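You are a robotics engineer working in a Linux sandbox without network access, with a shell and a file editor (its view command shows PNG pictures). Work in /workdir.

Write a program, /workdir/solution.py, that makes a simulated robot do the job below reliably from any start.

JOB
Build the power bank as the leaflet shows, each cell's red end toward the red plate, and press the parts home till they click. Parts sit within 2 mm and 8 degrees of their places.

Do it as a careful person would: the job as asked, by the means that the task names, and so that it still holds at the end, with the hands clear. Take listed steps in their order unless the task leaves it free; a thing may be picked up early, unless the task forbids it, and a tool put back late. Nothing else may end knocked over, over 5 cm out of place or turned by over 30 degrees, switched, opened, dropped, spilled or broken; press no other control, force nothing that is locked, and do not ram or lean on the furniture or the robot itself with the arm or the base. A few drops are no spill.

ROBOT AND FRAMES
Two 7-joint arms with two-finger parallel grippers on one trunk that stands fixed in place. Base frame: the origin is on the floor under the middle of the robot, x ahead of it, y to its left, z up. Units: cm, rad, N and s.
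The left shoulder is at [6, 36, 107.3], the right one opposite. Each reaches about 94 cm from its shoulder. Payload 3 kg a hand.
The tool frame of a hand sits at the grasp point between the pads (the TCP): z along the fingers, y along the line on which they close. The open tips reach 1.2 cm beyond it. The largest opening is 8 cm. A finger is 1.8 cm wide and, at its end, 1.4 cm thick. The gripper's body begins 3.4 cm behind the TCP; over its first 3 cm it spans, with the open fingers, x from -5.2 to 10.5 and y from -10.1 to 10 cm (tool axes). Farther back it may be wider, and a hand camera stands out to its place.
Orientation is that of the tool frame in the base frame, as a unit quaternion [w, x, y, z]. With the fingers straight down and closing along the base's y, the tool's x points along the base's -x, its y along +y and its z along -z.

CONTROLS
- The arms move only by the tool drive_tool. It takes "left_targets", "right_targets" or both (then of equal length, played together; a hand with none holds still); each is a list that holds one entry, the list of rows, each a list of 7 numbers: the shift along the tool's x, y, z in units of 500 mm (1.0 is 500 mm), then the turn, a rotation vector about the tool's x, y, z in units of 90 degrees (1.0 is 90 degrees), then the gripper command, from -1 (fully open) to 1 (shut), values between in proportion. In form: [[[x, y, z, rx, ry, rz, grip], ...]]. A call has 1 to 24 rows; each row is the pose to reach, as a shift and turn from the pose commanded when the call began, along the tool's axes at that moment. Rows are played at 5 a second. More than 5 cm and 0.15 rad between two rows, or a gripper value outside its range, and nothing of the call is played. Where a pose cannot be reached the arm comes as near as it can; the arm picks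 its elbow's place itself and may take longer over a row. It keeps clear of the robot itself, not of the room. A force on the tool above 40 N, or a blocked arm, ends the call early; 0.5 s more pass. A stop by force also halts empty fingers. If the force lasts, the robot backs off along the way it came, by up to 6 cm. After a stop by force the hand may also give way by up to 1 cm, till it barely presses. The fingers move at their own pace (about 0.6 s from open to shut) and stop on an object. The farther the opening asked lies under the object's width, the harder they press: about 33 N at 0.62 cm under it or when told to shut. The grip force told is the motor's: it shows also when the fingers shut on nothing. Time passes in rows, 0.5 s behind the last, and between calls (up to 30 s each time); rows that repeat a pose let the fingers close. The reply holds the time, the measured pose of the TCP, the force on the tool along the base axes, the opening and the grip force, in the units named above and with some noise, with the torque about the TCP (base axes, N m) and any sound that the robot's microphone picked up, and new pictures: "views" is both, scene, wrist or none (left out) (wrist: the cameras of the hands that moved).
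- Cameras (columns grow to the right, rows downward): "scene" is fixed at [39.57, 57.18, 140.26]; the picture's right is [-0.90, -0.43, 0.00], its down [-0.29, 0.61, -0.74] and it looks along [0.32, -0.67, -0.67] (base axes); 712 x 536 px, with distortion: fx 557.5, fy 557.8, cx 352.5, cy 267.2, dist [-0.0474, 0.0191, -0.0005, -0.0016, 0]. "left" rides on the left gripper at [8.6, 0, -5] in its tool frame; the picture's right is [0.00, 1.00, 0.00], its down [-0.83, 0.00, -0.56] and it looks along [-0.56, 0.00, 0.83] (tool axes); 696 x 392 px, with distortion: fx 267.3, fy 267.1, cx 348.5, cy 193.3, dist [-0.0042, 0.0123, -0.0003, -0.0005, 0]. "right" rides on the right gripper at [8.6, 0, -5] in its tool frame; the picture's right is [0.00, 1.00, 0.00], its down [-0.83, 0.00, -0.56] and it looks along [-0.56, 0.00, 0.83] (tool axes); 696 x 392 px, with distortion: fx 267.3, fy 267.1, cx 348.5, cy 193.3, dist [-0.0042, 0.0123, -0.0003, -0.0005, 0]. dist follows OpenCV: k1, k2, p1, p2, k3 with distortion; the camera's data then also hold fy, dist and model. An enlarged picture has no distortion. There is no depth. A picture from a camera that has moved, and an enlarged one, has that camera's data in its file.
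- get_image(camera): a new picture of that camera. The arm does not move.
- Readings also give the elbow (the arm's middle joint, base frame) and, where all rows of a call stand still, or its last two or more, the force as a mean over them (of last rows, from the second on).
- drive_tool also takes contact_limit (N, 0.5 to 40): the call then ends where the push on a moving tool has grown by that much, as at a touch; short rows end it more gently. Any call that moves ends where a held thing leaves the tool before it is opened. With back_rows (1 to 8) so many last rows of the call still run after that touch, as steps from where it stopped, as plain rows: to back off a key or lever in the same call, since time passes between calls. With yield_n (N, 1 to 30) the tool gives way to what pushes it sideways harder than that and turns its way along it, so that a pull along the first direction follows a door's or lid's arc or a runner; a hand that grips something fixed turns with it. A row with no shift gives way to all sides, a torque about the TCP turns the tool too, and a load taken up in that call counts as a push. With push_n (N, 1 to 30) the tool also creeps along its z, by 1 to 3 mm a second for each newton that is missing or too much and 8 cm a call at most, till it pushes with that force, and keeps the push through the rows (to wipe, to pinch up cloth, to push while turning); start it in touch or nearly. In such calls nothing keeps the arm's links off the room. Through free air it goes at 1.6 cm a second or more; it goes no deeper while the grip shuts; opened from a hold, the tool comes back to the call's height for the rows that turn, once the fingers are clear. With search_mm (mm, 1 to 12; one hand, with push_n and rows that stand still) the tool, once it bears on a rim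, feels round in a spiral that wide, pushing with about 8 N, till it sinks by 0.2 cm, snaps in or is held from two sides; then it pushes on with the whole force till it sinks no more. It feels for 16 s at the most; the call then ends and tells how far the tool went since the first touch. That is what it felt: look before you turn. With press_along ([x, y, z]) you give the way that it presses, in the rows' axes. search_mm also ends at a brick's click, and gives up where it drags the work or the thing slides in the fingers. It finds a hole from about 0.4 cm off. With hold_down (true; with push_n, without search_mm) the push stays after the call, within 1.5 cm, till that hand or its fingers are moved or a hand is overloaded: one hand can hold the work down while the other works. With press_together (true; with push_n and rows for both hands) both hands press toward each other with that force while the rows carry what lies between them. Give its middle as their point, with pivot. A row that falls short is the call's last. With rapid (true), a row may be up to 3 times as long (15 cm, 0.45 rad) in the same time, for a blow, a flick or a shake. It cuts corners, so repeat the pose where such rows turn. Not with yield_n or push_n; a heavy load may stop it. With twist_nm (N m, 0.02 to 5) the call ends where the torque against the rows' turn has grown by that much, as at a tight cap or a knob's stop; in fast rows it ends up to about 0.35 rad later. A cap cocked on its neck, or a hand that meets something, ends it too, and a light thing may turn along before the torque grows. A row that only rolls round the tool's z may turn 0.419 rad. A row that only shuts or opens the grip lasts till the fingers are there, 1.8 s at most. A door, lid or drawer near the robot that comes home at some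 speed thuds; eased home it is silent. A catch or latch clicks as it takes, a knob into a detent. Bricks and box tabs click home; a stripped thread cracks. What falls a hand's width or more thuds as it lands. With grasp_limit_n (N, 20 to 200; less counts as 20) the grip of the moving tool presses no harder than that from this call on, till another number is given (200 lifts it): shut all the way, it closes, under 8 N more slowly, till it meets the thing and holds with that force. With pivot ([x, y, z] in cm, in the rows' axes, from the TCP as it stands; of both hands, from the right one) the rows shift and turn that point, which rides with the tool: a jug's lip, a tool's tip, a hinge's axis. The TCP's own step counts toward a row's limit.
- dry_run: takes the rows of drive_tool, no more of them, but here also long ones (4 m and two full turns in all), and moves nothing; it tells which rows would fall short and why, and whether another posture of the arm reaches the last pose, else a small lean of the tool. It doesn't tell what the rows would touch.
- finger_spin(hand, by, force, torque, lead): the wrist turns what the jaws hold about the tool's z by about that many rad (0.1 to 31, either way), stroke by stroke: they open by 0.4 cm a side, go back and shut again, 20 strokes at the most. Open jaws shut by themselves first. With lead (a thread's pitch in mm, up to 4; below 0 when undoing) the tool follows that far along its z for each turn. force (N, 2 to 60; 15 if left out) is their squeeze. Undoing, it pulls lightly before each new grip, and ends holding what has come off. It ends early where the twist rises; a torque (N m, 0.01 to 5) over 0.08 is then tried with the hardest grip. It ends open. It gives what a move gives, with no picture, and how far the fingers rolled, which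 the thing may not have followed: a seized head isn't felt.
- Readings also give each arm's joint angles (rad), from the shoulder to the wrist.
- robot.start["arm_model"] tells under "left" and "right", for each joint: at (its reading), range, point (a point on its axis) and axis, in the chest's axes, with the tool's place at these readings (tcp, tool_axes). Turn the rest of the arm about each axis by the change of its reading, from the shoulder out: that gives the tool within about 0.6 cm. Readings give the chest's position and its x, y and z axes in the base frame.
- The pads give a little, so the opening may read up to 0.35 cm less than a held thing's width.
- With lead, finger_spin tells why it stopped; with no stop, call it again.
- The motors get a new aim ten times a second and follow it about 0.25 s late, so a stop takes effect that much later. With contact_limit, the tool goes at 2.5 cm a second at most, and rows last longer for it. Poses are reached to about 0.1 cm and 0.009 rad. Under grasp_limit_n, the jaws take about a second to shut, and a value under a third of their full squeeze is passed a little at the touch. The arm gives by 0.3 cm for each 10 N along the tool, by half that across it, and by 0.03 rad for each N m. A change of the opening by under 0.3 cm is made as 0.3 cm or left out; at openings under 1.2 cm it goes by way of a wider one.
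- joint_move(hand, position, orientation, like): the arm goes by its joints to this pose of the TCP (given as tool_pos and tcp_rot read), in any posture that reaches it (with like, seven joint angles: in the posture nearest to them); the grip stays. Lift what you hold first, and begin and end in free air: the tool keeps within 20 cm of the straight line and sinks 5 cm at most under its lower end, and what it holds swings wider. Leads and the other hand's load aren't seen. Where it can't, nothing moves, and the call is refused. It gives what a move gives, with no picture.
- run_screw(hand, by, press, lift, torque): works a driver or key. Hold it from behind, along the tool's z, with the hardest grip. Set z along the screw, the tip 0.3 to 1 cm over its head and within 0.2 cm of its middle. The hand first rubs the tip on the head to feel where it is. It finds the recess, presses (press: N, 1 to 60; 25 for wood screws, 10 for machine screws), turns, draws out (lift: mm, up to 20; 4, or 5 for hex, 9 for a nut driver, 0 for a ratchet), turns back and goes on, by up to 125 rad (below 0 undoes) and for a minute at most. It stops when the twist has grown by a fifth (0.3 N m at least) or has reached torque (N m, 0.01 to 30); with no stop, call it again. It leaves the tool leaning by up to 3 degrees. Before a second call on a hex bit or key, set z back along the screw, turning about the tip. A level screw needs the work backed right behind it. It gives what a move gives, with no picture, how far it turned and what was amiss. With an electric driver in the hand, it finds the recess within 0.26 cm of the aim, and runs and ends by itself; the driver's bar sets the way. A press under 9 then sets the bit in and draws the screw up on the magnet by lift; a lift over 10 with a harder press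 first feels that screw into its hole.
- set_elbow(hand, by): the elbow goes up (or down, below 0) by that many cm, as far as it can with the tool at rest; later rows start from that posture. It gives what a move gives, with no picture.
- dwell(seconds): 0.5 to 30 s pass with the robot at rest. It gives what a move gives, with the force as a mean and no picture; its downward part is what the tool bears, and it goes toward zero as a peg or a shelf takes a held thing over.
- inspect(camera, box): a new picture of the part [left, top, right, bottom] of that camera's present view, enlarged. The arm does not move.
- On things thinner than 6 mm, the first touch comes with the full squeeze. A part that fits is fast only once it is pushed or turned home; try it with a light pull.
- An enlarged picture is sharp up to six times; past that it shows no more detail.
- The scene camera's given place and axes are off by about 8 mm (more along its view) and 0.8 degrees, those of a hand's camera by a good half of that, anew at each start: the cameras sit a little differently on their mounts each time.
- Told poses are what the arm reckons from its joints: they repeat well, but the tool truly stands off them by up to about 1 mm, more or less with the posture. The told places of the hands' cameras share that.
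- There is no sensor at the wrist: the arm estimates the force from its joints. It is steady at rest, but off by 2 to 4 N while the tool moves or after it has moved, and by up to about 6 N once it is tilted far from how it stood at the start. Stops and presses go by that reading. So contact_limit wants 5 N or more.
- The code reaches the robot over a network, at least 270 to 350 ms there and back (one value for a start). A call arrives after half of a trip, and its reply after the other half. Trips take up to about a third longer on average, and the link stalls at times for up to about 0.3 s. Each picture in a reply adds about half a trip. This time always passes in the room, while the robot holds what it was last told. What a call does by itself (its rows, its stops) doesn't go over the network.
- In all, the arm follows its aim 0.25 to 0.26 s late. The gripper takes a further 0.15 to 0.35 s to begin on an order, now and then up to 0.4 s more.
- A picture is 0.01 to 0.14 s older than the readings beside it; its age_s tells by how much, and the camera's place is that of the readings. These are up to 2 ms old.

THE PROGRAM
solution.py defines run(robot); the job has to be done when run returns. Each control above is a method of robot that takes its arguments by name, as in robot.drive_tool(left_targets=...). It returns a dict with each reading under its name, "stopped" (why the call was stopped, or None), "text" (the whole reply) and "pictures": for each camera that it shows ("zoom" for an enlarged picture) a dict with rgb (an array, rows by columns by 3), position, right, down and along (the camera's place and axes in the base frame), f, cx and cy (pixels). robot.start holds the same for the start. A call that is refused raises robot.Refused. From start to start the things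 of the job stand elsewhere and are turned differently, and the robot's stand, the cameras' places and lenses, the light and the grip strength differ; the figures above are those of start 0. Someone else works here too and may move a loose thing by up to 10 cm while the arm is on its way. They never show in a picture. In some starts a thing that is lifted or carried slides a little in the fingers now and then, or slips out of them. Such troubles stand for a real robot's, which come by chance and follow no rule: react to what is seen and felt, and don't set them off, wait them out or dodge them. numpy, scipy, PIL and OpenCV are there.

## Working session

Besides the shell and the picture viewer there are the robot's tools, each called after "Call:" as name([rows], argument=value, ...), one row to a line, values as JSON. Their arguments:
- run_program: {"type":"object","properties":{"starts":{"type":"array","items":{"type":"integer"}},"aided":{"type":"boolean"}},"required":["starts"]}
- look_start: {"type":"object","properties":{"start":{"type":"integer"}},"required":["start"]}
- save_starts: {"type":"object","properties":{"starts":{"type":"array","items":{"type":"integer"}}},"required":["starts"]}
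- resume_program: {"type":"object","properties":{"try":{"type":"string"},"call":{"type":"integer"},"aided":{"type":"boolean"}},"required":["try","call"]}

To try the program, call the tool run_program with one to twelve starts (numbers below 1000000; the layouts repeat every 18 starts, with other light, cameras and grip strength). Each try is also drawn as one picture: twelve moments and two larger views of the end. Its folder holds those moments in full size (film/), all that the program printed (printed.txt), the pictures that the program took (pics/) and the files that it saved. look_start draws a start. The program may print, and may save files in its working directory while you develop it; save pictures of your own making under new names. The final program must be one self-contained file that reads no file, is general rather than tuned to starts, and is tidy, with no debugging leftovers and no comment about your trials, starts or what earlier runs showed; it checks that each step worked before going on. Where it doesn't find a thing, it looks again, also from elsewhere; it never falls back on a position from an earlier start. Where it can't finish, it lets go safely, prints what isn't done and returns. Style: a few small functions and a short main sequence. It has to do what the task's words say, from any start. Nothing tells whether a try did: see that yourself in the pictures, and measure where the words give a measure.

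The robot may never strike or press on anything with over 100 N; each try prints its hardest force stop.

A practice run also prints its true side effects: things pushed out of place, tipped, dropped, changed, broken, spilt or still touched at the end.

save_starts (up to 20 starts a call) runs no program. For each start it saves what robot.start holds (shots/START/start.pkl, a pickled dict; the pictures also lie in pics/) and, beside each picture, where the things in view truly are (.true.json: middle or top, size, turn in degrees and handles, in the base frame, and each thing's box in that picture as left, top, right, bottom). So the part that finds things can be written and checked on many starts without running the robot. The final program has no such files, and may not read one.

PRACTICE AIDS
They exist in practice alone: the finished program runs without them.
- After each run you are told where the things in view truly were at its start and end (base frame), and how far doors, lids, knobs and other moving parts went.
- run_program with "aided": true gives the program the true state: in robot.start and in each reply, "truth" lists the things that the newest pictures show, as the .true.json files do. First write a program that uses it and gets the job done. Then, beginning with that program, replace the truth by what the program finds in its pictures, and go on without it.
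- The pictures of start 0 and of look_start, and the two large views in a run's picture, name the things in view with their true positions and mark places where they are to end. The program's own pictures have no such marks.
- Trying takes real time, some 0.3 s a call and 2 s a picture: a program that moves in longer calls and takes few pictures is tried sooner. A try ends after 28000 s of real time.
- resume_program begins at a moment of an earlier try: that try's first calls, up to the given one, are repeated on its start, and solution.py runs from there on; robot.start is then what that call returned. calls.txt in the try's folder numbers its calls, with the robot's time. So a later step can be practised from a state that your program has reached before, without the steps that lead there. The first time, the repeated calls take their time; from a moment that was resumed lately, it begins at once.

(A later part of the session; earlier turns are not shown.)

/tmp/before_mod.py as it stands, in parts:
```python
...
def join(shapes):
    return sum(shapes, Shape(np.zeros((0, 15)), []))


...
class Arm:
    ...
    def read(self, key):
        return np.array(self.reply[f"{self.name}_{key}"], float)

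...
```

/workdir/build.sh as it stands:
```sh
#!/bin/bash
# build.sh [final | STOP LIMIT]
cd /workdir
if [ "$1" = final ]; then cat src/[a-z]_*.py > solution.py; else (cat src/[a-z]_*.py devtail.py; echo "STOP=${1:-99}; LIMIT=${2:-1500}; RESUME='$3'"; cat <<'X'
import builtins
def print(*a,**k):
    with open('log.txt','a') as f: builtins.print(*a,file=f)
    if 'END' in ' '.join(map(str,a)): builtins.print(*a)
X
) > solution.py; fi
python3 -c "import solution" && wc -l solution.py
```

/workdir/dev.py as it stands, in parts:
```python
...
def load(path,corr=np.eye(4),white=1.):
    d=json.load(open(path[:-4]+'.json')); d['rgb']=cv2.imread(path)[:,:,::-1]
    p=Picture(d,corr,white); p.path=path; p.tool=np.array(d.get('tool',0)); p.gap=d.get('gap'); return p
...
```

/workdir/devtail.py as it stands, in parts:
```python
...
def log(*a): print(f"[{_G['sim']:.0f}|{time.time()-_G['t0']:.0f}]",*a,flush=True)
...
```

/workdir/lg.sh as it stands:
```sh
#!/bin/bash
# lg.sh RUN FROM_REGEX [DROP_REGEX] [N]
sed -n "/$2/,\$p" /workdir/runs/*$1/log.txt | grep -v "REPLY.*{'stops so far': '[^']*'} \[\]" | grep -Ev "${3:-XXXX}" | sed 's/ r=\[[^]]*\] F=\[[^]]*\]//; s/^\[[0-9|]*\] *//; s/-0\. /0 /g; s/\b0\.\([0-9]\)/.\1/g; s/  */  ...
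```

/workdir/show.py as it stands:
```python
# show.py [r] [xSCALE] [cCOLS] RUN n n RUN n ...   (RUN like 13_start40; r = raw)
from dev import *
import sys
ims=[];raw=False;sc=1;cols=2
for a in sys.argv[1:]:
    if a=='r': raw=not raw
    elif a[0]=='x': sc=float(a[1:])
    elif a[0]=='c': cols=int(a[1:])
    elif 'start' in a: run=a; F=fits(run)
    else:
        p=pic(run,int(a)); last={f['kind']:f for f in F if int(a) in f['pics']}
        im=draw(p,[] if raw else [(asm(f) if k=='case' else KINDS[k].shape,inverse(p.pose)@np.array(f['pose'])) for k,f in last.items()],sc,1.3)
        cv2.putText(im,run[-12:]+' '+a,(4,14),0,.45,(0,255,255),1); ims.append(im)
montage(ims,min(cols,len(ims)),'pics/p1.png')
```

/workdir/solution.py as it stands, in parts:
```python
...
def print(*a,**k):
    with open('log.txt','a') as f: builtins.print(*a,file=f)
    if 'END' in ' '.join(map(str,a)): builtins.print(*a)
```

```bash
cd /workdir && grep -n "REPLY" runs/030_start151/log.txt | cut -c1-200 | tail -14; ./lg.sh 30_start150 "PART window" "xxxx" 50 | cut -c1-220; ls runs/030_start150/pics | tail -4; cat > ends.py <<'EOF'
import sys,glob,cv2,numpy as np
ims=[]
for d in sorted(glob.glob(f'/workdir/runs/{sys.argv[1]}*')):
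    fs=sorted(glob.glob(d+'/pics/*zoom*.png')+glob.glob(d+'/pics/*zoom*.jpg'))
    im=cv2.imread(fs[-1]); im=cv2.resize(im,(400,225),interpolation=cv2.INTER_AREA)
    cv2.putText(im,d.split('start')[-1],(5,20),0,0.7,(0,0,255),2); ims.append(im)
while len(ims)%4: ims.append(ims[0]*0)
cv2.imwrite('/workdir/pics/p1.png',np.vstack([np.hstack(ims[i:i+4]) for i in range(0,len(ims),4)]))
EOF
python3 ends.py 030_
```

```text
15:[174|222]    REPLY 89 stopped in row 3 (right hand): the force on the tool passed its limit at 40 N (t {} []
163:[921|1067]    REPLY 408 None {'heard': 'snap'} []
183:[1012|1178]    REPLY 445 None {'heard': 'snap'} []
225:[1224|1418]    REPLY 530 None {'heard': 'snap'} []
257:[1396|1610]    REPLY 596 None {'heard': 'snap'} []
276:[1485|1719]    REPLY 632 None {'heard': 'snap'} []
296:[1584|1849]    REPLY 667 None {'heard': 'snap'} []
316:[1676|1978]    REPLY 702 None {'heard': 'snap'} []
PART window 16 call 679
examine(.75) up=[.01 -.01 1.] window p[148, 149] s=.75 dw=[.17 -.13 .06] r=[-.5 -.6 -.3] 
plan window at [70.76 -13.11 74.96] right cost=8.0 w=1.6 g=[0 0 1.15] pitch=[-1. -0.] drop=.1 goal=[60.27 -4.51 76.32] up=1.00 (2.2s)
pick window p[150] s=.72 dw=[-.04 .01 .03] r=[-.1 .2 0.] 
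feel <genexpr> #687 from [.06 0 1.77] end [-.01 -.02 .05] gap=2.17
REPLY 689 stopped in row 3 (right hand): the held thing left the tool; the commanded pose {} []
Trying again: the window is not in the hand
SURVEY p 154 level 73.66 case [59.12 1.99 74.06] lid | cell | cradle .41@48,25 | board .39@48,29 | clamp | minus plate | plus plate | meter .31@56,10 | window .52@71,-14 
PART window 16 call 716
examine(.52) up=[0 0. 1.] window p[155, 156] s=.07 dw=[.04 .15 .13] r=[.1 0 -89.] 
Trying again: no window was found
unwind right [-.85 -.78 .43 2.73 .33 1.17 -.67] [-.39 -.71 .01 2.74 .01 1.12 -.39]
SURVEY p 160 level 73.66 case [59.24 1.88 74.06] lid | cell | cradle .41@48,25 | board .39@48,29 | clamp | minus plate | plus plate | meter .31@56,10 | window .69@67,-17 
PART window 16 call 745
examine(.69) up=[0 0. 1.] window p[161, 162] s=.85 dw=[.14 .11 -.62] r=[.2 .3 -1.1] 
plan window at [67.39 -16.91 74.28] right cost=7.9 w=1.6 g=[0 0 1.15] pitch=[0. 0.] drop=.1 goal=[60.28 -4.57 76.32] up=1.00 (1.3s)
pick window p[163] s=.60 dw=[0 .01 .01] r=[-.7 -.1 .6] 
feel <genexpr> #753 from [.03 -.02 1.76] end [.06 .05 .06] gap=2.16
feel pick #754 from [.06 .05 .66] end [-.02 0 .5] gap=2.16
held window p[164] s=.40 dw=[-.02 -.01 0] r=[0 0 -0.] 
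track case p[164] s=.86 dw=[.03 .08 0.] r=[.1 0 -.1] 
held window p[165] s=.32 dw=[0. .01 0] r=[0. 0 -.2] 
track case p[165] s=.78 dw=[.08 -.07 0.] r=[-.1 0. .6] 
feel lower #765 from [0. .05 .31] end [.01 -.01 .11] gap=1.47
track case p[166] s=.83 dw=[.01 -.01 .01] r=[0 0 .4] 
track case p[167] s=.82 dw=[-.08 -.01 -.02] r=[-.1 .1 .2] 
seated window p[166, 167] s=.57 dw=[.08 -.03 .09] r=[-3.3 2.6 1.4] 
feel press_home #774 from [0. -.02 1.54] end [.04 .03 -.04] gap=.0
feel press_home #775 from [.04 .03 1.16] end [.07 .05 .93] gap=.0
REPLY 777 None {'heard': 'snap'} []
press #778 F=[8.6, 16.5, 1.1] moved [-.08 -.03 -.05]
track case p[168] s=.81 dw=[.08 .02 .03] r=[.1 -.1 -.3] 
track case p[169] s=.82 dw=[-.08 -.02 -.02] r=[-.1 .1 .2] 
seated window p[168, 169] s=.68 dw=[-.01 0. .04] r=[1.7 .3 0] 
The power bank is built.
END fitted 17 MB 429
846_zoom.json
846_zoom.png
848_zoom.json
848_zoom.png
```

View /workdir/pics/p1.png

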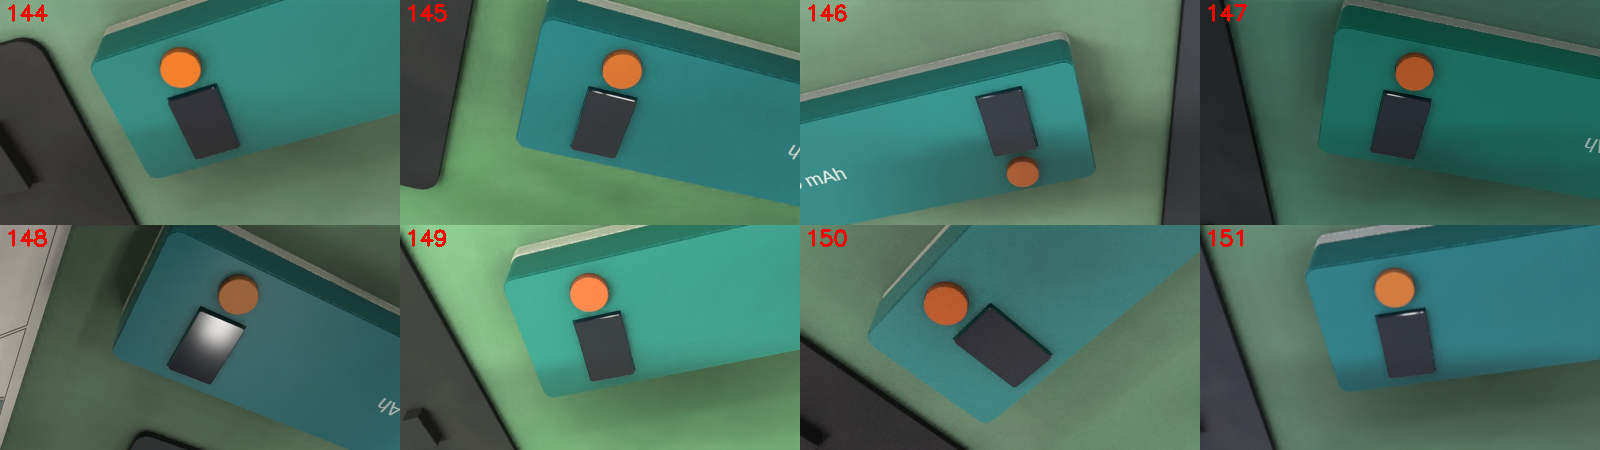

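```bash
cd /workdir && sed -n 3,22p runs/030_start151/log.txt | cut -c1-230; grep -h " press #" runs/030_*/log.txt | sed 's/.*F=//; s/ moved.*//' | python3 -c "
import sys,numpy as np
L=[eval(l) for l in sys.stdin]
m=sorted(max(l) for l in L if l); print(len(m),m[-12:], m[:10])"; grep -h " press #" runs/030_start151/log.txt | cut -c1-150
```

```text
[90|147] PART cradle 0 call 61
[120|168]   examine(0.87) up=[ 0. -0.  1.] cradle p[15, 16] s=0.81 dw=[ 0.18 -0.18 -0.14] r=[-0.2 -1.1  0.7] 
[120|170]   plan cradle at [51.27 -1.4  74.65] right cost=2.9 w=0.28 g=[-0.    0.    1.09] pitch=[-0. -0.] drop=0.0 goal=[60.9  -0.86 74.85] up=1.00 (1.8s)
[125|174]   pick cradle p[17] s=0.86 dw=[-0.01 -0.05 -0.04] r=[0.1 0.4 0. ] 
[131|177]   feel <genexpr> #69 from [ 0.05 -0.01  1.85] end [ 0.04 -0.06 -0.05] r=[-0.2  0.1  0.3] F=[-0.9 -1.4  0. ] gap=0.86
[140|186]   held cradle p[18] s=0.74 dw=[ 0.08 -0.04 -0.02] r=[ 0.  -1.2 -0.4] 
[140|186]   track case p[18] s=0.79 dw=[ 0.11 -0.14 -0.01] r=[ 0.  -0.  -0.1] 
[145|193]   held cradle p[19] s=0.82 dw=[-0.01  0.03 -0.  ] r=[0. 1. 0.] 
[145|194]   track case p[19] s=0.85 dw=[-0.02  0.01 -0.  ] r=[ 0.  -0.   0.1] 
[150|199]   feel lower #78 from [0.   0.02 0.87] end [ 0.01 -0.03  0.06] r=[-0.  -0.3 -0.3] F=[0.8 0.5 2.1] gap=0.19
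[160|206]   feel press_home #82 from [-0.05  0.04  1.52] end [ 0.1  -0.02  0.08] r=[ 0.3 -0.2  0.2] F=[ 0.8 -0.1  0.6] gap=0.0
[163|209]   feel press_home #83 from [ 0.1  -0.02  1.28] end [0.   0.06 0.73] r=[ 0.   0.3 -0. ] F=[1.8 0.1 1. ] gap=0.0
[174|222]    REPLY 89 stopped in row 3 (right hand): the force on the tool passed its limit at 40 N (t {} []
[174|222]   press #89 F=[7.9, 17.4, 22.7, 22.6, 23.8, 0.9] moved [-0.02 -0.09 -0.04]
[183|233]   track case p[20] s=0.85 dw=[ 0.05 -0.04  0.02] r=[0. 0. 0.] 
[183|233]   track case p[21] s=0.79 dw=[-0.15  0.09 -0.02] r=[ 0. -0. -0.] 
[183|234]   seated cradle p[20, 21] s=0.82 dw=[-0.02  0.02 -0.02] r=[0.2 0.6 0. ] 
[183|234] PART cradle 1 call 94
[192|244]   examine(0.85) up=[ 0. -0.  1.] cradle p[22, 23] s=0.83 dw=[ 0.15 -0.22 -0.04] r=[-0.  -1.2  0.7] 
[192|244]   plan cradle at [67.49 -6.53 74.65] right cost=2.9 w=0.28 g=[-0.    0.    1.09] pitch=[-0.  0.] drop=0.0 goal=[60.28 -7.77 74.84] up=1.00 (0.5s)
137 [24.9, 24.9, 25.1, 25.4, 25.7, 25.9, 25.9, 25.9, 25.9, 31.6, 31.7, 32.1] [5.5, 8.3, 8.7, 12.6, 13.0, 13.1, 13.3, 13.4, 13.4, 13.7]
[174|222]   press #89 F=[7.9, 17.4, 22.7, 22.6, 23.8, 0.9] moved [-0.02 -0.09 -0.04]
[243|301]   press #121 F=[7.6, 17.0, 23.2, 0.8] moved [-0.01  0.01 -0.03]
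[324|391]   press #156 F=[6.9, 16.9, 22.2, 24.2, 1.0] moved [-0.06  0.07 -0.02]
[406|480]   press #192 F=[8.6, 17.1, 21.4, 23.3, 3.0] moved [-0.01  0.01  0.02]
[485|566]   press #226 F=[10.3, 17.2, 22.3, 24.3, 2.1] moved [-0.08  0.1   0.01]
[572|664]   press #264 F=[8.2, 17.5, 22.8, 24.8, 1.2] moved [-0.1  -0.01 -0.01]
[663|765]   press #303 F=[8.0, 14.9, 21.8, 24.1, 0.2] moved [-0.1  -0.03  0.02]
[748|865]   press #339 F=[8.3, 15.4, 22.3, 23.9, 1.0] moved [-0.03  0.03  0.  ]
[832|970]   press #372 F=[5.8, 14.2, 20.0, 22.8, 24.9, -0.6] moved [-0.04  0.07  0.  ]
[922|1069]   press #409 F=[7.2, 13.7, -0.8] moved [-0.09 -0.01 -0.05]
[1014|1180]   press #446 F=[6.8, 15.0, -1.7] moved [-0.01 -0.02 -0.03]
[1089|1266]   press #478 F=[8.4, 19.6, 23.5, 1.1] moved [-0.05  0.04 -0.01]
[1226|1421]   press #531 F=[7.9, 16.4, 23.8, -1.0] moved [-0.06  0.   -0.08]
[1397|1613]   press #597 F=[7.0, 17.0, 22.6, -0.4] moved [-0.06 -0.02 -0.1 ]
[1487|1722]   press #633 F=[6.9, 14.5, -1.4] moved [-0.06 -0.03 -0.02]
[1586|1852]   press #668 F=[7.9, 15.1, -0.3] moved [-0.06 -0.01 -0.05]
[1678|1982]   press #703 F=[8.3, 0.6] moved [-0.13 -0.06 -0.04]
```

```bash
cd /workdir && grep -E "^ *(86|87|88|89|90)\b" runs/030_start151/calls.txt | cut -c1-420; grep -E "^(84|85|86|87|88|89|90) " runs/030_start151/q.txt | cut -c1-200; sed -n '/PART meter/,/PART lid/p' runs/030_start148/log.txt | cut -c1-200 | grep -v track | head -50
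```

```text
86 168.1 s drive_tool
87 170.0 s drive_tool
88 171.8 s drive_tool
89 173.5 s drive_tool
90 175.4 s drive_tool
84 drive_tool right [0.253, 0.81, 0.332, 1.756, -0.412, 0.644, -0.653] [32.73, -26.31, 123.4] [61.01, -0.98, 76.57] [0.0, -0.673, 0.74, -0.002] 164.4
85 drive_tool right [0.253, 0.81, 0.33, 1.758, -0.414, 0.639, -0.653] [32.73, -26.31, 123.4] [61.02, -0.99, 76.51] [0.002, -0.673, 0.74, -0.003] 166.2
86 drive_tool right [0.255, 0.81, 0.328, 1.759, -0.415, 0.635, -0.651] [32.73, -26.31, 123.4] [61.03, -0.98, 76.5] [0.002, -0.673, 0.74, -0.004] 168.1
87 drive_tool right [0.255, 0.81, 0.328, 1.759, -0.415, 0.635, -0.649] [32.73, -26.31, 123.4] [61.03, -0.97, 76.5] [0.002, -0.673, 0.74, -0.004] 170.0
88 drive_tool right [0.255, 0.81, 0.328, 1.761, -0.417, 0.632, -0.649] [32.73, -26.31, 123.4] [61.03, -0.97, 76.5] [0.004, -0.673, 0.74, -0.004] 171.8
89 drive_tool right [0.251, 0.81, 0.333, 1.756, -0.41, 0.648, -0.654] [32.69, -26.31, 123.49] [61.01, -1.03, 76.56] [-0.002, -0.673, 0.74, -0.002] 173.5
90 drive_tool right [0.236, 0.747, 0.356, 1.777, -0.389, 0.689, -0.668] [31.7, -26.9, 125.2] [61.02, -1.05, 79.59] [-0.002, -0.673, 0.74, -0.002] 175.4
[1292|1506] PART meter 13 call 543
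[1303|1522]   examine(0.93) up=[-1.  0. -0.] meter p[115, 116] s=0.92 dw=[-0.02 -0.04  0.03] r=[-0.   0.1  0.3] 
[1303|1522]   plan meter at [64.63 -6.94 74.72] none (0.0s)
[1303|1523]   plan meter at [64.63 -6.94 74.72] left cost=18.5 w=1.6 g=[-0.91 -0.12 -0.  ] pitch=[-8. -8.] drop=0.0 goal=[36.75  2.25 74.68] up=0.00 (0.4s)
[1312|1530]   pick meter p[117] s=0.99 dw=[-0.08 -0.    0.03] r=[ 0.  -0.1  0.4] 
[1318|1534]   feel <genexpr> #551 from [ 0.01 -0.02  1.81] end [-0.   -0.01 -0.  ] r=[-0.1  0.1 -0. ] F=[-1.3  0.3  1.2] gap=2.2
[1333|1552]   feel lower #556 from [-0.03 -0.02  1.41] end [ 0.05 -0.01  0.06] r=[ 0.1 -0.   0.4] F=[-0.9  1.2  3.3] gap=1.52
[1345|1569]   examine(0.92) up=[-1.   -0.   -0.01] meter p[118, 119] s=0.88 dw=[ 0.03 -0.07 -0.01] r=[ 0.   0.7 -0. ] 
[1345|1569]   plan meter at [36.78  2.18 74.71] none (0.0s)
[1345|1570]   plan meter at [36.78  2.18 74.71] left cost=5.6 w=2.2 g=[-0.93  0.    0.51] pitch=[ 46. -30.] drop=0.0 goal=[46.5  -3.5  74.97] up=0.97 (0.6s)
[1360|1578]   pick meter p[120] s=0.96 dw=[ 0.   -0.02 -0.01] r=[ 0.1 -0.1 -0.1] 
[1366|1583]   feel <genexpr> #567 from [-0.01  0.02  1.85] end [-0.04 -0.   -0.  ] r=[-0.2 -0.2 -0.2] F=[-0.3  0.2  3.1] gap=2.8
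[1373|1590]    REPLY 570 stopped in row 11 (left hand): the held thing left the tool; the commanded pose  {} []
Trying again: the left arm was stopped: stopped in row 11 (left hand): the held thing left the tool; the commanded pose is now the measured one
[1408|1630] SURVEY p 124 level 74.03 case [56.33  4.29 74.43] lid 0.88@37,-19 | cell  | cradle  | board 0.38@41,-14 | clamp  | minus plate  | plus plate  | meter 0.83@40,-8 0.34@59,61 | window 0.76@61
[1408|1630] PART meter 13 call 596
[1424|1644]   examine(0.83) up=[ 0.   -0.01  1.  ] meter p[125, 126] s=0.85 dw=[-0.05 -0.14  0.01] r=[-0.5  0.1  0.1] 
[1424|1647]   plan meter at [40.42 -7.87 74.83] right cost=6.5 w=2.2 g=[-0.    0.    1.76] pitch=[-0. -0.] drop=0.4 goal=[62.79  5.26 75.49] up=1.00 (2.5s)
[1437|1655]   pick meter p[127] s=0.86 dw=[-0.03 -0.01 -0.  ] r=[0.2 0.  0.1] 
[1443|1659]   feel <genexpr> #605 from [-0.    0.06  1.87] end [-0.02  0.01 -0.01] r=[-0.3  0.2  0.4] F=[-0.6 -0.3  1. ] gap=2.77
[1453|1670]   held meter p[128] s=0.87 dw=[-0.03  0.04  0.  ] r=[ 0.1 -0.  -0.2] 
[1460|1679]   held meter p[129] s=0.56 dw=[0. 0. 0.] r=[ 0.  0. -0.] 
[1466|1686]   feel lower #615 from [0.01 0.02 0.29] end [ 0.01  0.01 -0.  ] r=[-0.1 -0.1  0.2] F=[-1.6  0.8  0.2] gap=2.1
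[1478|1700]   seated meter p[130, 131] s=0.57 dw=[0.01 0.03 0.01] r=[ 0.  -0.2  2.7] 
[1490|1708]   feel press_home #624 from [ 0.03 -0.02  1.47] end [-0.04 -0.04 -0.02] r=[ 0.2  0.1 -0.3] F=[-1.4 -3.   2. ] gap=0.0
[1493|1712]   feel press_home #625 from [-0.04 -0.04  1.18] end [0.01 0.11 0.84] r=[ 0.1 -0.3  0.2] F=[ 0.1 -0.4  1.5] gap=0.0
[1501|1736]    REPLY 629 None {'heard': 'snap'} []
[1502|1739]   press #630 F=[9.0, 15.7, 21.6, 25.7, -0.1] moved [-0.05 -0.08 -0.06]
[1513|1751]   seated meter p[132, 133] s=0.56 dw=[-0.02 -0.02 -0.04] r=[-0.4 -0.1  1.7] 
[1513|1751] PART lid 14 call 635
```

```bash
cd /workdir && python3 show.py x0.7 c2 30_start148 125 126 130 132
```

```text
(no output)
```

View /workdir/pics/p1.png

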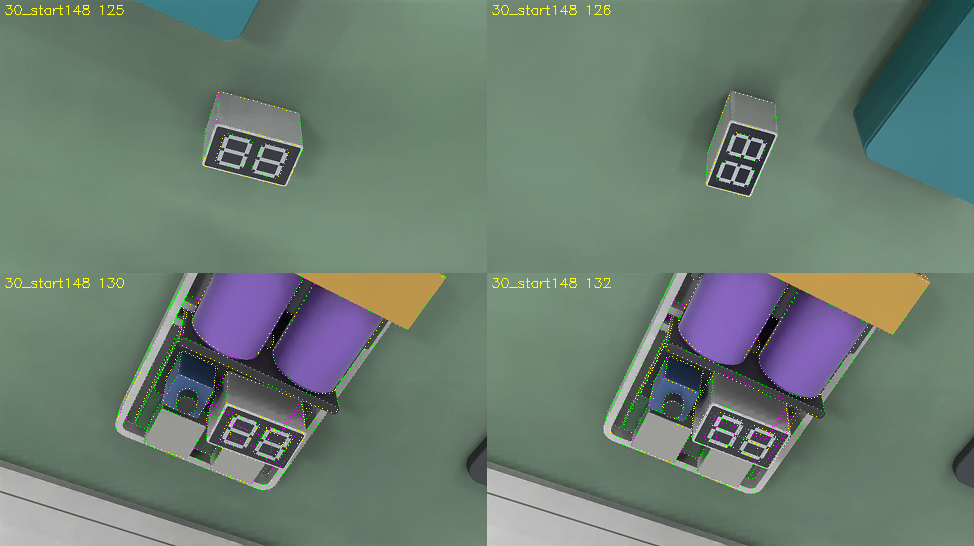

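```bash
cd /workdir && cp -r src src_030 && ./build.sh final && md5sum solution.py && grep -n "open(\|print(\|import " solution.py
```

```text
1597 solution.py
3a37db9d34c618de16a61ce37b371513  solution.py
2:import contextlib
3:import copy
4:import itertools
5:from dataclasses import dataclass
6:from functools import cached_property
8:import cv2
9:import numpy as np
10:from scipy import ndimage
11:from scipy.spatial.transform import Rotation
1577:            print(f"Trying again: {trouble}")
1591:        print("The power bank is built.")
1594:        print(f"Not done; still to be fitted: {', '.join(left_over)}.")
```

Call:
run_program(starts=[152,153,154,155,156,157,158,159])

```text
start 152: the program ran to its end; ended at 1894 s after 799 calls; force stops 0; side effects: none; picture: runs/031_start152/film.png
truly, at the start (base frame, cm): power bank case middle [52.5, 10.9, 74.7], turned -93.0 degrees; minus plate middle [57.7, 34.1, 75.7], turned -88.0 degrees; plus plate middle [57.9, 29.9, 75.7], turned -88.0 degrees; minus plate middle [58.0, 25.7, 75.7], turned -88.0 degrees; cell cradle middle [63.0, 3.6, 74.8], turned 0.0 degrees; lithium cell middle [60.4, 43.1, 75.2], turned 7.0 degrees; lithium cell middle [64.2, 18.2, 75.2], turned -123.0 degrees; cell cradle middle [41.9, 7.5, 74.8], turned -91.0 degrees; lithium cell middle [51.8, 45.8, 75.2], turned -78.0 degrees; lithium cell middle [36.0, 16.6, 75.2], turned 146.0 degrees; control board middle [50.5, -5.1, 76.0], turned -86.0 degrees; cell clamp middle [67.9, 6.9, 74.9], turned 169.0 degrees; cell clamp middle [61.2, 11.0, 74.9], turned -64.0 degrees; charge meter middle [54.3, -16.3, 75.0], turned -94.0 degrees; switch block middle [40.6, 7.3, 75.3], turned 0.0 degrees; power bank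 lid middle [37.6, -6.8, 75.2], turned -96.0 degrees
truly, at the end (base frame, cm): power bank case middle [52.3, 10.7, 74.7], turned -94.0 degrees; minus plate middle [52.0, 5.7, 75.5], turned -94.0 degrees; plus plate middle [52.4, 12.5, 75.5], turned -94.0 degrees; minus plate middle [52.9, 19.4, 75.5], turned -94.0 degrees; cell cradle middle [52.7, 16.0, 75.0], turned 86.0 degrees; lithium cell middle [53.7, 15.8, 75.6], turned -94.0 degrees; lithium cell middle [51.6, 15.9, 75.6], turned -94.0 degrees; cell cradle middle [52.2, 9.1, 75.0], turned -93.0 degrees; lithium cell middle [51.2, 9.1, 75.6], turned 86.0 degrees; control board middle [51.9, 3.5, 75.1], turned -94.0 degrees; cell clamp middle [52.7, 16.0, 76.2], turned -100.0 degrees; cell clamp middle [52.2, 9.1, 76.2], turned -93.0 degrees; power bank lid middle [52.3, 10.7, 76.0], turned -94.0 degrees; meter window middle [52.6, 4.2, 77.0], turned -94.0 degrees; button cap middle [50.4, 4.4, 77.1], turned -28.0 degrees; cell board middle [47.4, 29.5, 74.8], turned -88.0 degrees
Trying again: there is no room to take the window
Trying again: there is no room to take the window
The power bank is built.

start 153: the program ran to its end; ended at 1889 s after 787 calls; force stops 0; side effects: none; picture: runs/031_start153/film.png
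truly, at the start (base frame, cm): power bank case middle [60.4, -14.7, 75.1], turned -95.0 degrees; minus plate middle [71.8, 10.2, 76.0], turned -95.0 degrees; plus plate middle [71.4, 6.0, 76.0], turned -95.0 degrees; minus plate middle [71.1, 1.8, 76.0], turned -95.0 degrees; cell cradle middle [53.6, -4.6, 75.2], turned 128.0 degrees; lithium cell middle [70.8, 17.8, 75.6], turned -63.0 degrees; lithium cell middle [55.5, 22.4, 75.6], turned 64.0 degrees; cell cradle middle [72.0, -18.1, 75.2], turned 90.0 degrees; lithium cell middle [80.5, 12.6, 75.6], turned 63.0 degrees; lithium cell middle [61.2, 16.0, 75.8], turned 106.0 degrees; control board middle [56.8, -31.3, 76.3], turned -92.0 degrees; cell clamp middle [69.4, -6.0, 75.2], turned -11.0 degrees; cell clamp middle [51.8, -13.2, 75.2], turned -110.0 degrees; charge meter middle [69.9, -12.7, 75.3], turned 86.0 degrees; switch block middle [73.9, -10.8, 75.2], turned 135.0 degrees; power bank lid middle [46.5, -27.0, 75.6], turned -109.0 degrees
truly, at the end (base frame, cm): power bank case middle [60.3, -14.3, 75.1], turned -95.0 degrees; minus plate middle [59.9, -19.3, 75.8], turned -94.0 degrees; plus plate middle [60.4, -12.5, 75.8], turned -95.0 degrees; minus plate middle [61.0, -5.7, 75.8], turned -95.0 degrees; cell cradle middle [60.1, -15.9, 75.4], turned 85.0 degrees; lithium cell middle [59.1, -15.9, 75.9], turned 85.0 degrees; lithium cell middle [59.6, -9.0, 75.9], turned -94.0 degrees; cell cradle middle [60.7, -9.1, 75.4], turned 85.0 degrees; lithium cell middle [61.8, -9.2, 75.9], turned -94.0 degrees; lithium cell middle [61.2, -16.0, 75.9], turned 85.0 degrees; control board middle [59.7, -21.5, 75.4], turned -94.0 degrees; cell clamp middle [60.7, -9.1, 76.5], turned 84.0 degrees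; cell clamp middle [60.1, -15.9, 76.5], turned -95.0 degrees; charge meter middle [60.4, -20.9, 76.1], turned 85.0 degrees; switch block middle [58.5, -20.7, 76.1], turned -95.0 degrees; power bank lid middle [60.3, -14.3, 76.4], turned -95.0 degrees
Trying again: the left arm was stopped: stopped in row 5 (left hand): the held thing left the tool; the commanded pose is now the measured one
Trying again: the cell is not where it was
The power bank is built.

start 154: the program ran to its end; ended at 1823 s after 786 calls; force stops 0; side effects: none; picture: runs/031_start154/film.png
truly, at the start (base frame, cm): power bank case middle [53.3, 9.2, 74.0], turned 177.0 degrees; minus plate middle [62.7, 25.1, 74.9], turned -88.0 degrees; plus plate middle [62.8, 20.9, 74.9], turned -88.0 degrees; minus plate middle [62.9, 16.7, 74.9], turned -88.0 degrees; cell cradle middle [61.4, -4.9, 74.1], turned 120.0 degrees; lithium cell middle [47.4, -1.3, 74.5], turned -86.0 degrees; lithium cell middle [45.8, 26.7, 74.9], turned 109.0 degrees; cell cradle middle [53.3, -3.4, 74.1], turned -28.0 degrees; lithium cell middle [71.5, 28.4, 74.5], turned -93.0 degrees; lithium cell middle [37.3, 28.7, 74.7], turned 108.0 degrees; control board middle [52.5, -15.9, 75.2], turned -88.0 degrees; cell clamp middle [68.9, 8.3, 74.1], turned -102.0 degrees; cell clamp middle [61.3, 34.9, 74.1], turned -37.0 degrees; charge meter middle [55.5, 2.5, 74.2], turned -169.0 degrees; switch block middle [68.9, 12.0, 74.1], turned 70.0 degrees; power bank lid middle [41.6, -14.8, 74.5], turned 91.0 degrees
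truly, at the end (base frame, cm): power bank case middle [53.0, 9.1, 74.0], turned 177.0 degrees; minus plate middle [48.0, 9.3, 74.7], turned 177.0 degrees; plus plate middle [54.8, 9.0, 74.7], turned 177.0 degrees; minus plate middle [61.7, 8.7, 74.7], turned 177.0 degrees; cell cradle middle [51.4, 9.2, 74.3], turned 177.0 degrees; lithium cell middle [58.2, 9.9, 74.8], turned 177.0 degrees; lithium cell middle [58.2, 7.8, 74.8], turned 178.0 degrees; cell cradle middle [58.2, 8.8, 74.3], turned 177.0 degrees; lithium cell middle [51.4, 10.2, 74.8], turned -3.0 degrees; lithium cell middle [51.3, 8.1, 74.8], turned -3.0 degrees; cell clamp middle [51.4, 9.2, 75.4], turned 177.0 degrees; cell clamp middle [58.3, 8.8, 75.4], turned -5.0 degrees; charge meter middle [46.5, 8.8, 75.0], turned 176.0 degrees; switch block middle [46.6, 10.7, 75.0], turned -3.0 degrees; power bank lid middle [53.0, 9.1, 75.3], turned 177.0 degrees; meter window middle [46.5, 8.7, 76.2], turned -3.0 degrees
The power bank is built.

start 155: the program ran to its end; ended at 1817 s after 781 calls; force stops 0; side effects: none; picture: runs/031_start155/film.png
truly, at the start (base frame, cm): power bank case middle [69.1, -1.4, 74.5], turned -85.0 degrees; minus plate middle [74.8, 24.0, 75.5], turned -86.0 degrees; plus plate middle [75.1, 19.9, 75.5], turned -86.0 degrees; minus plate middle [75.4, 15.7, 75.5], turned -86.0 degrees; cell cradle middle [72.9, 36.1, 74.6], turned -49.0 degrees; lithium cell middle [60.5, 16.9, 75.4], turned 64.0 degrees; lithium cell middle [51.9, -1.3, 75.0], turned 132.0 degrees; cell cradle middle [60.6, -3.4, 74.6], turned -153.0 degrees; lithium cell middle [57.4, 26.3, 75.3], turned 49.0 degrees; lithium cell middle [85.4, 25.6, 75.0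], turned 13.0 degrees; control board middle [66.7, -18.0, 75.8], turned -89.0 degrees; cell clamp middle [78.9, 2.5, 74.7], turned -173.0 degrees; cell clamp middle [60.0, 4.5, 74.7], turned -86.0 degrees; charge meter middle [61.7, -10.2, 74.8], turned 167.0 degrees; switch block middle [79.8, -24.5, 75.0], turned 43.0 degrees; power bank lid middle [54.8, -18.9, 75.0], turned -87.0 degrees
truly, at the end (base frame, cm): power bank case middle [69.1, -1.4, 74.5], turned -85.0 degrees; minus plate middle [69.6, -6.4, 75.3], turned -85.0 degrees; plus plate middle [69.0, 0.4, 75.3], turned -85.0 degrees; minus plate middle [68.4, 7.3, 75.3], turned -85.0 degrees; cell cradle middle [69.3, -3.0, 74.8], turned -85.0 degrees; lithium cell middle [70.4, -2.8, 75.4], turned 96.0 degrees; lithium cell middle [69.7, 3.9, 75.4], turned -85.0 degrees; cell cradle middle [68.6, 3.9, 74.8], turned -85.0 degrees; lithium cell middle [67.5, 3.7, 75.4], turned -85.0 degrees; lithium cell middle [68.2, -3.0, 75.4], turned 95.0 degrees; control board middle [69.8, -8.5, 74.9], turned -85.0 degrees; cell clamp middle [69.3, -3.0, 76.0], turned 97.0 degrees; cell clamp middle [68.7, 3.8, 76.0], turned -85.0 degrees; charge meter middle [70.4, -7.8, 75.6], turned 93.0 degrees; switch block middle [68.5, -7.9, 75.6], turned 95.0 degrees; power bank lid middle [69.1, -1.4, 75.8], turned -84.0 degrees
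Trying again: the cradle is not where it was
The power bank is built.

start 156: the program ran to its end; ended at 2057 s after 861 calls; force stops 0; side effects: none; picture: runs/031_start156/film.png
truly, at the start (base frame, cm): power bank case middle [63.7, -2.9, 73.7], turned -90.0 degrees; minus plate middle [73.0, 19.9, 74.7], turned -90.0 degrees; plus plate middle [73.0, 15.7, 74.7], turned -90.0 degrees; minus plate middle [73.0, 11.5, 74.7], turned -90.0 degrees; cell cradle middle [54.5, 3.1, 73.9], turned 125.0 degrees; lithium cell middle [48.5, 18.2, 74.6], turned -135.0 degrees; lithium cell middle [59.6, 16.2, 74.6], turned -58.0 degrees; cell cradle middle [48.9, -4.5, 73.9], turned -16.0 degrees; lithium cell middle [64.1, 30.5, 74.2], turned 31.0 degrees; lithium cell middle [60.4, 23.7, 74.5], turned 40.0 degrees; control board middle [61.6, -24.1, 75.0], turned -99.0 degrees; cell clamp middle [73.0, -2.3, 73.9], turned 174.0 degrees; cell clamp middle [58.0, -16.0, 73.9], turned -133.0 degrees; charge meter middle [58.9, 9.6, 74.4], turned -127.0 degrees; switch block middle [65.6, -15.3, 73.8], turned -43.0 degrees; power bank lid middle [48.2, -18.8, 74.2], turned -92.0 degrees
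truly, at the end (base frame, cm): power bank case middle [62.7, -3.4, 73.7], turned -92.0 degrees; minus plate middle [62.4, -8.5, 74.5], turned -92.0 degrees; plus plate middle [62.8, -1.6, 74.5], turned -92.0 degrees; minus plate middle [63.0, 5.3, 74.5], turned -92.0 degrees; cell cradle middle [62.9, 1.9, 74.1], turned 88.0 degrees; lithium cell middle [64.0, 1.8, 74.6], turned -92.0 degrees; lithium cell middle [63.7, -5.0, 74.6], turned 88.0 degrees; cell cradle middle [62.6, -5.0, 74.1], turned -92.0 degrees; lithium cell middle [61.8, 1.9, 74.6], turned -92.0 degrees; lithium cell middle [61.5, -4.9, 74.6], turned 88.0 degrees; control board middle [62.3, -10.6, 74.1], turned -92.0 degrees; cell clamp middle [62.9, 1.8, 75.2], turned 87.0 degrees; cell clamp middle [62.6, -5.0, 75.2], turned -92.0 degrees; charge meter middle [63.0, -9.9, 74.8], turned 88.0 degrees; switch block middle [61.1, -9.9, 74.8], turned 89.0 degrees; power bank lid middle [62.7, -3.4, 75.1], turned -92.0 degrees
Trying again: the cell is not in the hand
Trying again: the window is not in the hand
The power bank is built.

start 157: the program ran to its end; ended at 1731 s after 753 calls; force stops 0; side effects: none; picture: runs/031_start157/film.png
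truly, at the start (base frame, cm): power bank case middle [67.5, 3.5, 75.4], turned -92.0 degrees; minus plate middle [76.6, 27.0, 76.3], turned -92.0 degrees; plus plate middle [76.4, 22.8, 76.3], turned -92.0 degrees; minus plate middle [76.3, 18.6, 76.3], turned -92.0 degrees; cell cradle middle [79.6, -1.5, 75.5], turned 123.0 degrees; lithium cell middle [74.4, 12.1, 75.9], turned 7.0 degrees; lithium cell middle [63.5, 37.4, 75.9], turned 13.0 degrees; cell cradle middle [59.6, -3.4, 75.5], turned -126.0 degrees; lithium cell middle [71.8, 39.8, 75.9], turned 77.0 degrees; lithium cell middle [73.5, 30.9, 75.9], turned -175.0 degrees; control board middle [62.1, -13.2, 76.6], turned -99.0 degrees; cell clamp middle [84.7, 15.2, 75.6], turned 98.0 degrees; cell clamp middle [79.6, 6.5, 75.6], turned 81.0 degrees; charge meter middle [73.1, -3.7, 75.6], turned 55.0 degrees; switch block middle [67.7, 7.6, 75.7], turned 164.0 degrees; power bank lid middle [50.8, -6.4, 75.9], turned -94.0 degrees
truly, at the end (base frame, cm): power bank case middle [67.4, 3.5, 75.4], turned -94.0 degrees; minus plate middle [67.0, -1.5, 76.1], turned -94.0 degrees; plus plate middle [67.5, 5.3, 76.1], turned -94.0 degrees; minus plate middle [68.1, 12.2, 76.1], turned -94.0 degrees; cell cradle middle [67.3, 1.9, 75.7], turned 86.0 degrees; lithium cell middle [66.7, 8.8, 76.3], turned -94.0 degrees; lithium cell middle [68.9, 8.7, 76.2], turned -94.0 degrees; cell cradle middle [67.8, 8.7, 75.7], turned -94.0 degrees; lithium cell middle [66.2, 2.0, 76.3], turned 86.0 degrees; lithium cell middle [68.4, 1.8, 76.3], turned 86.0 degrees; control board middle [66.9, -3.7, 75.7], turned -94.0 degrees; cell clamp middle [67.8, 8.7, 76.8], turned 87.0 degrees; cell clamp middle [67.3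, 1.9, 76.8], turned 85.0 degrees; charge meter middle [67.5, -3.0, 76.5], turned 87.0 degrees; switch block middle [65.6, -2.9, 76.5], turned 86.0 degrees; power bank lid middle [67.4, 3.5, 76.7], turned -94.0 degrees
Trying again: the window is not in the hand
The power bank is built.

start 158: the program ran to its end; ended at 1710 s after 730 calls; force stops 0; side effects: none; picture: runs/031_start158/film.png
truly, at the start (base frame, cm): power bank case middle [64.8, 9.9, 75.2], turned -84.0 degrees; minus plate middle [70.2, 34.3, 76.1], turned -84.0 degrees; plus plate middle [70.7, 30.2, 76.1], turned -84.0 degrees; minus plate middle [71.1, 26.0, 76.1], turned -84.0 degrees; cell cradle middle [72.1, 19.5, 75.3], turned -87.0 degrees; lithium cell middle [45.2, 35.3, 75.9], turned 146.0 degrees; lithium cell middle [57.2, 7.9, 75.7], turned -4.0 degrees; cell cradle middle [47.8, 11.6, 75.3], turned 102.0 degrees; lithium cell middle [77.8, 12.5, 75.7], turned 35.0 degrees; lithium cell middle [54.1, 17.2, 75.7], turned -55.0 degrees; control board middle [60.9, -7.4, 76.4], turned -85.0 degrees; cell clamp middle [55.6, 42.2, 75.3], turned -31.0 degrees; cell clamp middle [58.7, -0.7, 75.3], turned -77.0 degrees; charge meter middle [56.9, 3.0, 75.4], turned 5.0 degrees; switch block middle [63.4, 7.9, 75.5], turned -174.0 degrees; power bank lid middle [50.8, -6.7, 75.7], turned -74.0 degrees
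truly, at the end (base frame, cm): power bank case middle [64.6, 10.0, 75.2], turned -83.0 degrees; minus plate middle [65.3, 5.0, 75.9], turned -83.0 degrees; plus plate middle [64.4, 11.9, 75.9], turned -83.0 degrees; minus plate middle [63.5, 18.7, 75.9], turned -83.0 degrees; cell cradle middle [64.0, 15.3, 75.5], turned -83.0 degrees; lithium cell middle [65.0, 15.5, 76.0], turned -82.0 degrees; lithium cell middle [65.9, 8.6, 76.0], turned 98.0 degrees; cell cradle middle [64.8, 8.4, 75.5], turned 98.0 degrees; lithium cell middle [62.8, 15.1, 76.0], turned -83.0 degrees; lithium cell middle [63.8, 8.3, 76.0], turned 98.0 degrees; control board middle [65.6, 2.9, 75.5], turned -83.0 degrees; cell clamp middle [64.0, 15.2, 76.6], turned -82.0 degrees; cell clamp middle [64.8, 8.4, 76.6], turned -83.0 degrees; charge meter middle [66.1, 3.7, 76.2], turned -83.0 degrees; switch block middle [64.2, 3.5, 76.2], turned -83.0 degrees; power bank lid middle [64.6, 10.0, 76.5], turned -82.0 degrees
Trying again: no cell was found
The power bank is built.

start 159: the program ran to its end; ended at 1844 s after 771 calls; force stops 0; side effects: none; picture: runs/031_start159/film.png
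truly, at the start (base frame, cm): power bank case middle [67.3, 0.5, 74.4], turned -93.0 degrees; minus plate middle [76.6, 23.7, 75.3], turned -93.0 degrees; plus plate middle [76.3, 19.5, 75.3], turned -93.0 degrees; minus plate middle [76.1, 15.3, 75.3], turned -93.0 degrees; cell cradle middle [81.5, 1.1, 74.5], turned -43.0 degrees; lithium cell middle [65.5, 33.5, 74.9], turned 28.0 degrees; lithium cell middle [55.2, 15.8, 75.3], turned 111.0 degrees; cell cradle middle [57.9, 4.9, 74.5], turned 133.0 degrees; lithium cell middle [53.0, 25.7, 75.3], turned -47.0 degrees; lithium cell middle [50.3, 7.5, 74.9], turned 41.0 degrees; control board middle [66.6, -17.0, 75.6], turned -84.0 degrees; cell clamp middle [74.6, 6.8, 74.6], turned -119.0 degrees; cell clamp middle [74.4, -6.5, 74.6], turned 173.0 degrees; charge meter middle [69.6, 14.5, 75.0], turned -111.0 degrees; switch block middle [55.9, 8.2, 74.5], turned 178.0 degrees; power bank lid middle [52.7, -10.4, 74.9], turned -102.0 degrees
truly, at the end (base frame, cm): power bank case middle [67.7, 0.4, 74.4], turned -94.0 degrees; minus plate middle [67.4, -4.6, 75.1], turned -93.0 degrees; plus plate middle [67.8, 2.2, 75.1], turned -94.0 degrees; minus plate middle [68.3, 9.1, 75.1], turned -94.0 degrees; cell cradle middle [67.6, -1.2, 74.7], turned -93.0 degrees; lithium cell middle [67.0, 5.8, 75.2], turned -94.0 degrees; lithium cell middle [66.5, -1.1, 75.3], turned 86.0 degrees; cell cradle middle [68.1, 5.7, 74.7], turned 86.0 degrees; lithium cell middle [68.7, -1.2, 75.3], turned 87.0 degrees; lithium cell middle [69.2, 5.6, 75.2], turned -94.0 degrees; control board middle [67.3, -6.8, 74.7], turned -94.0 degrees; cell clamp middle [67.6, -1.2, 75.8], turned -94.0 degrees; cell clamp middle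 [68.1, 5.6, 75.8], turned -92.0 degrees; charge meter middle [67.9, -6.1, 75.5], turned -93.0 degrees; switch block middle [66.0, -6.0, 75.5], turned 177.0 degrees; power bank lid middle [67.7, 0.4, 75.7], turned -94.0 degrees
Trying again: the left arm was stopped: stopped in row 7 (left hand): the held thing left the tool; the commanded pose is now the measured one
The power bank is built.
```

```bash
cd /workdir && python3 ends.py 031_; python3 - <<'EOF'
import glob,re,collections
c=collections.Counter()
for f in sorted(glob.glob('runs/02[3-9]_*/log.txt')+glob.glob('runs/030_*/log.txt')):
    part=None; L=open(f).read().split('\n')
    for i,l in enumerate(L):
        if 'PART' in l: part=' '.join(l.split()[2:-3])
        if l.startswith('Trying') and ('in the hand' in l or 'left the tool' in l or 'slipped' in l):
            print(f.split('/')[1],part,l[14:60],'|',L[i-1][:110] if 'REPLY' in L[i-1] else '')
EOF
echo; grep -h "plan \(window\|button\)" runs/0{28,29,30}_*/log.txt | grep -o "plan [a-z]*\|w=[0-9.]* g=\[[^]]*\]\|drop=[0-9.]*" | paste - - - | sort | uniq -c | sort -rn | head; grep -h "examine.* \(window\|button\) " runs/0{24,28,29}_*/log.txt | grep -o "\(window\|button\)\|true_err.*" | paste -s | cut -c1-1500
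```

```text
024_start106 switch the left arm was stopped: stopped in row 14 (l | [1188|992]    REPLY 530 stopped in row 14 (left hand): the held thing left the tool; the commanded pose  {} []
024_start106 lid the right arm was stopped: stopped in row 4 (r | [2239|1795]    REPLY 940 stopped in row 4 (right hand): the held thing left the tool; the commanded pose  {} [
024_start85 lid the lid is not in the hand | [1525|1273]    REPLY 650 stopped in row 6 (right hand): the held thing left the tool; the commanded pose  {} [
029_start130 window the right arm was stopped: stopped in row 4 (r | [1785|2069]    REPLY 741 stopped in row 4 (right hand): the held thing left the tool; the commanded pose  {} [
029_start130 window the right arm was stopped: stopped in row 13 ( | [3126|3214]    REPLY 1273 stopped in row 13 (right hand): the held thing left the tool; the commanded pose {} 
029_start130 window the right arm was stopped: stopped in row 5 (r | [3241|3313]    REPLY 1327 stopped in row 5 (right hand): the held thing left the tool; the commanded pose  {} 
029_start130 window the right arm was stopped: stopped in row 9 (r | [3313|3372]    REPLY 1366 stopped in row 9 (right hand): the held thing left the tool; the commanded pose  {} 
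029_start136 cell the left arm was stopped: stopped in row 9 (le | [621|712]    REPLY 283 stopped in row 9 (left hand): the held thing left the tool; the commanded pose i {} []
029_start143 cell the left arm was stopped: stopped in row 6 (le | [593|669]    REPLY 267 stopped in row 6 (left hand): the held thing left the tool; the commanded pose i {} []
029_start143 window the right arm was stopped: stopped in row 9 (r | [1694|1996]    REPLY 707 stopped in row 9 (right hand): the held thing left the tool; the commanded pose  {} [
030_start148 meter the left arm was stopped: stopped in row 11 (l | [1373|1590]    REPLY 570 stopped in row 11 (left hand): the held thing left the tool; the commanded pose  {} [
030_start150 window the window is not in the hand | [1651|1921]    REPLY 689 stopped in row 3 (right hand): the held thing left the tool; the commanded pose  {} [

     14 plan window	plan window	w=2.5 g=[-0.    0.    1.08]
     14 drop=0.1	plan window	plan window
     13 w=2.5 g=[-0.    0.    1.08]	drop=0.1	plan window
     13 plan window	w=2.5 g=[-0.    0.    1.08]	drop=0.1
     12 plan window	w=1.6 g=[-0.   -0.    1.15]	drop=0.1
     11 plan button	w=1.2 g=[-0.   -0.    1.14]	drop=0.1
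      5 w=1.6 g=[-0.   -0.    1.15]	drop=0.1	plan button
      5 w=1.2 g=[-0.   -0.    1.14]	drop=0.1	plan window
      4 drop=0.1	plan window	w=1.6 g=[-0.   -0.    1.15]
      2 w=1.2 g=[-0.    0.    1.14]	drop=0.1	plan window
button	window	button	window	button	window	button	window	button	window	button	window	button	window	button	button	button	window	button	window	button	window	button	window	button	window	window	window	window	window	window	window	window	window	window	window	window	window	window	window	window	window	window	window	window	window	window	window	window	window	window	window	window	window	window	window	window	window	window	window	window	window	window	window	window	window	button	window	button	window	button	window	button	window	window	button	window	button	window	button	window	window	window
```

View /workdir/pics/p1.png

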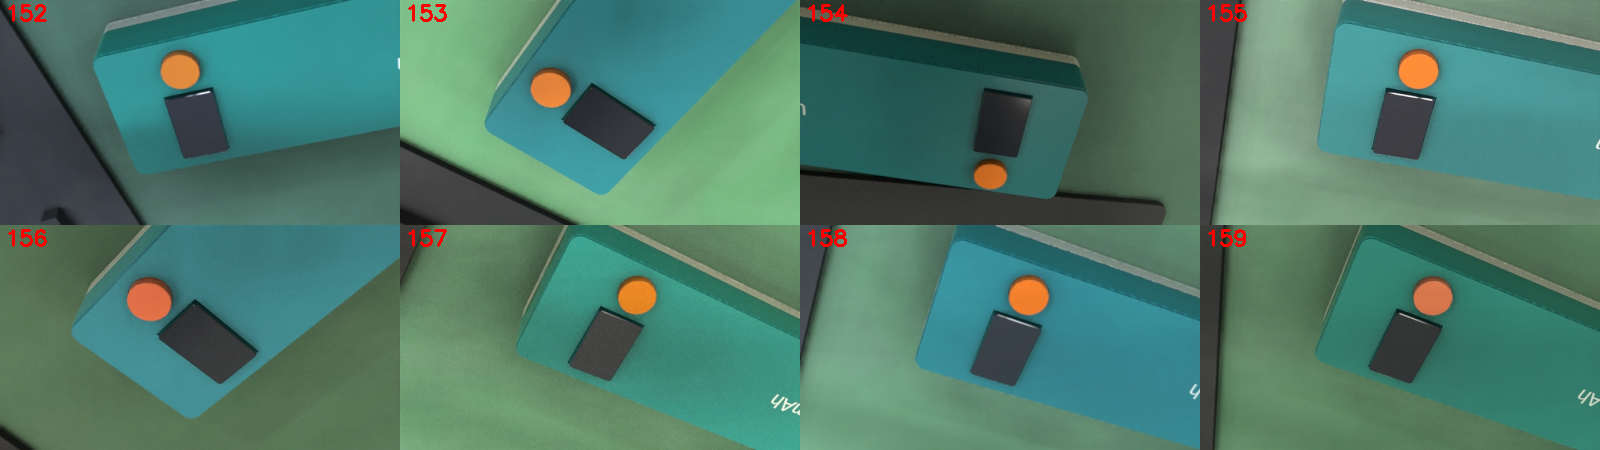

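```bash
cd /workdir && cat > tailpics.py <<'EOF'
import sys,glob,cv2,numpy as np,json
ims=[]
for spec in sys.argv[1:]:
    run,a,b=spec.split(':')
    d=glob.glob(f'/workdir/runs/0{run}')[0]
    fs=[f for f in sorted(glob.glob(d+'/pics/*zoom*.png'),key=lambda f:int(f.split('/')[-1].split('_')[0])) if int(a)<=int(f.split('/')[-1].split('_')[0])<=int(b)]
    for f in fs:
        j=json.load(open(f[:-3]+'json'))
        if j['position'][2]>105: continue
        im=cv2.resize(cv2.imread(f),(320,180),interpolation=cv2.INTER_AREA)
        cv2.putText(im,run[-3:]+' '+f.split('/')[-1].split('_')[0],(5,20),0,0.6,(0,0,255),2); ims.append(im)
while len(ims)%5: ims.append(ims[0]*0)
cv2.imwrite('/workdir/pics/p1.png',np.vstack([np.hstack(ims[i:i+5]) for i in range(0,len(ims),5)])); print(len(ims))
EOF
for s in 152 156 157; do ls runs/031_start$s/pics | sort -n | tail -1; done; python3 tailpics.py 31_start152:745:850 31_start156:840:910 31_start157:730:795
```

```text
862_zoom.png
926_zoom.png
814_zoom.png
50
```

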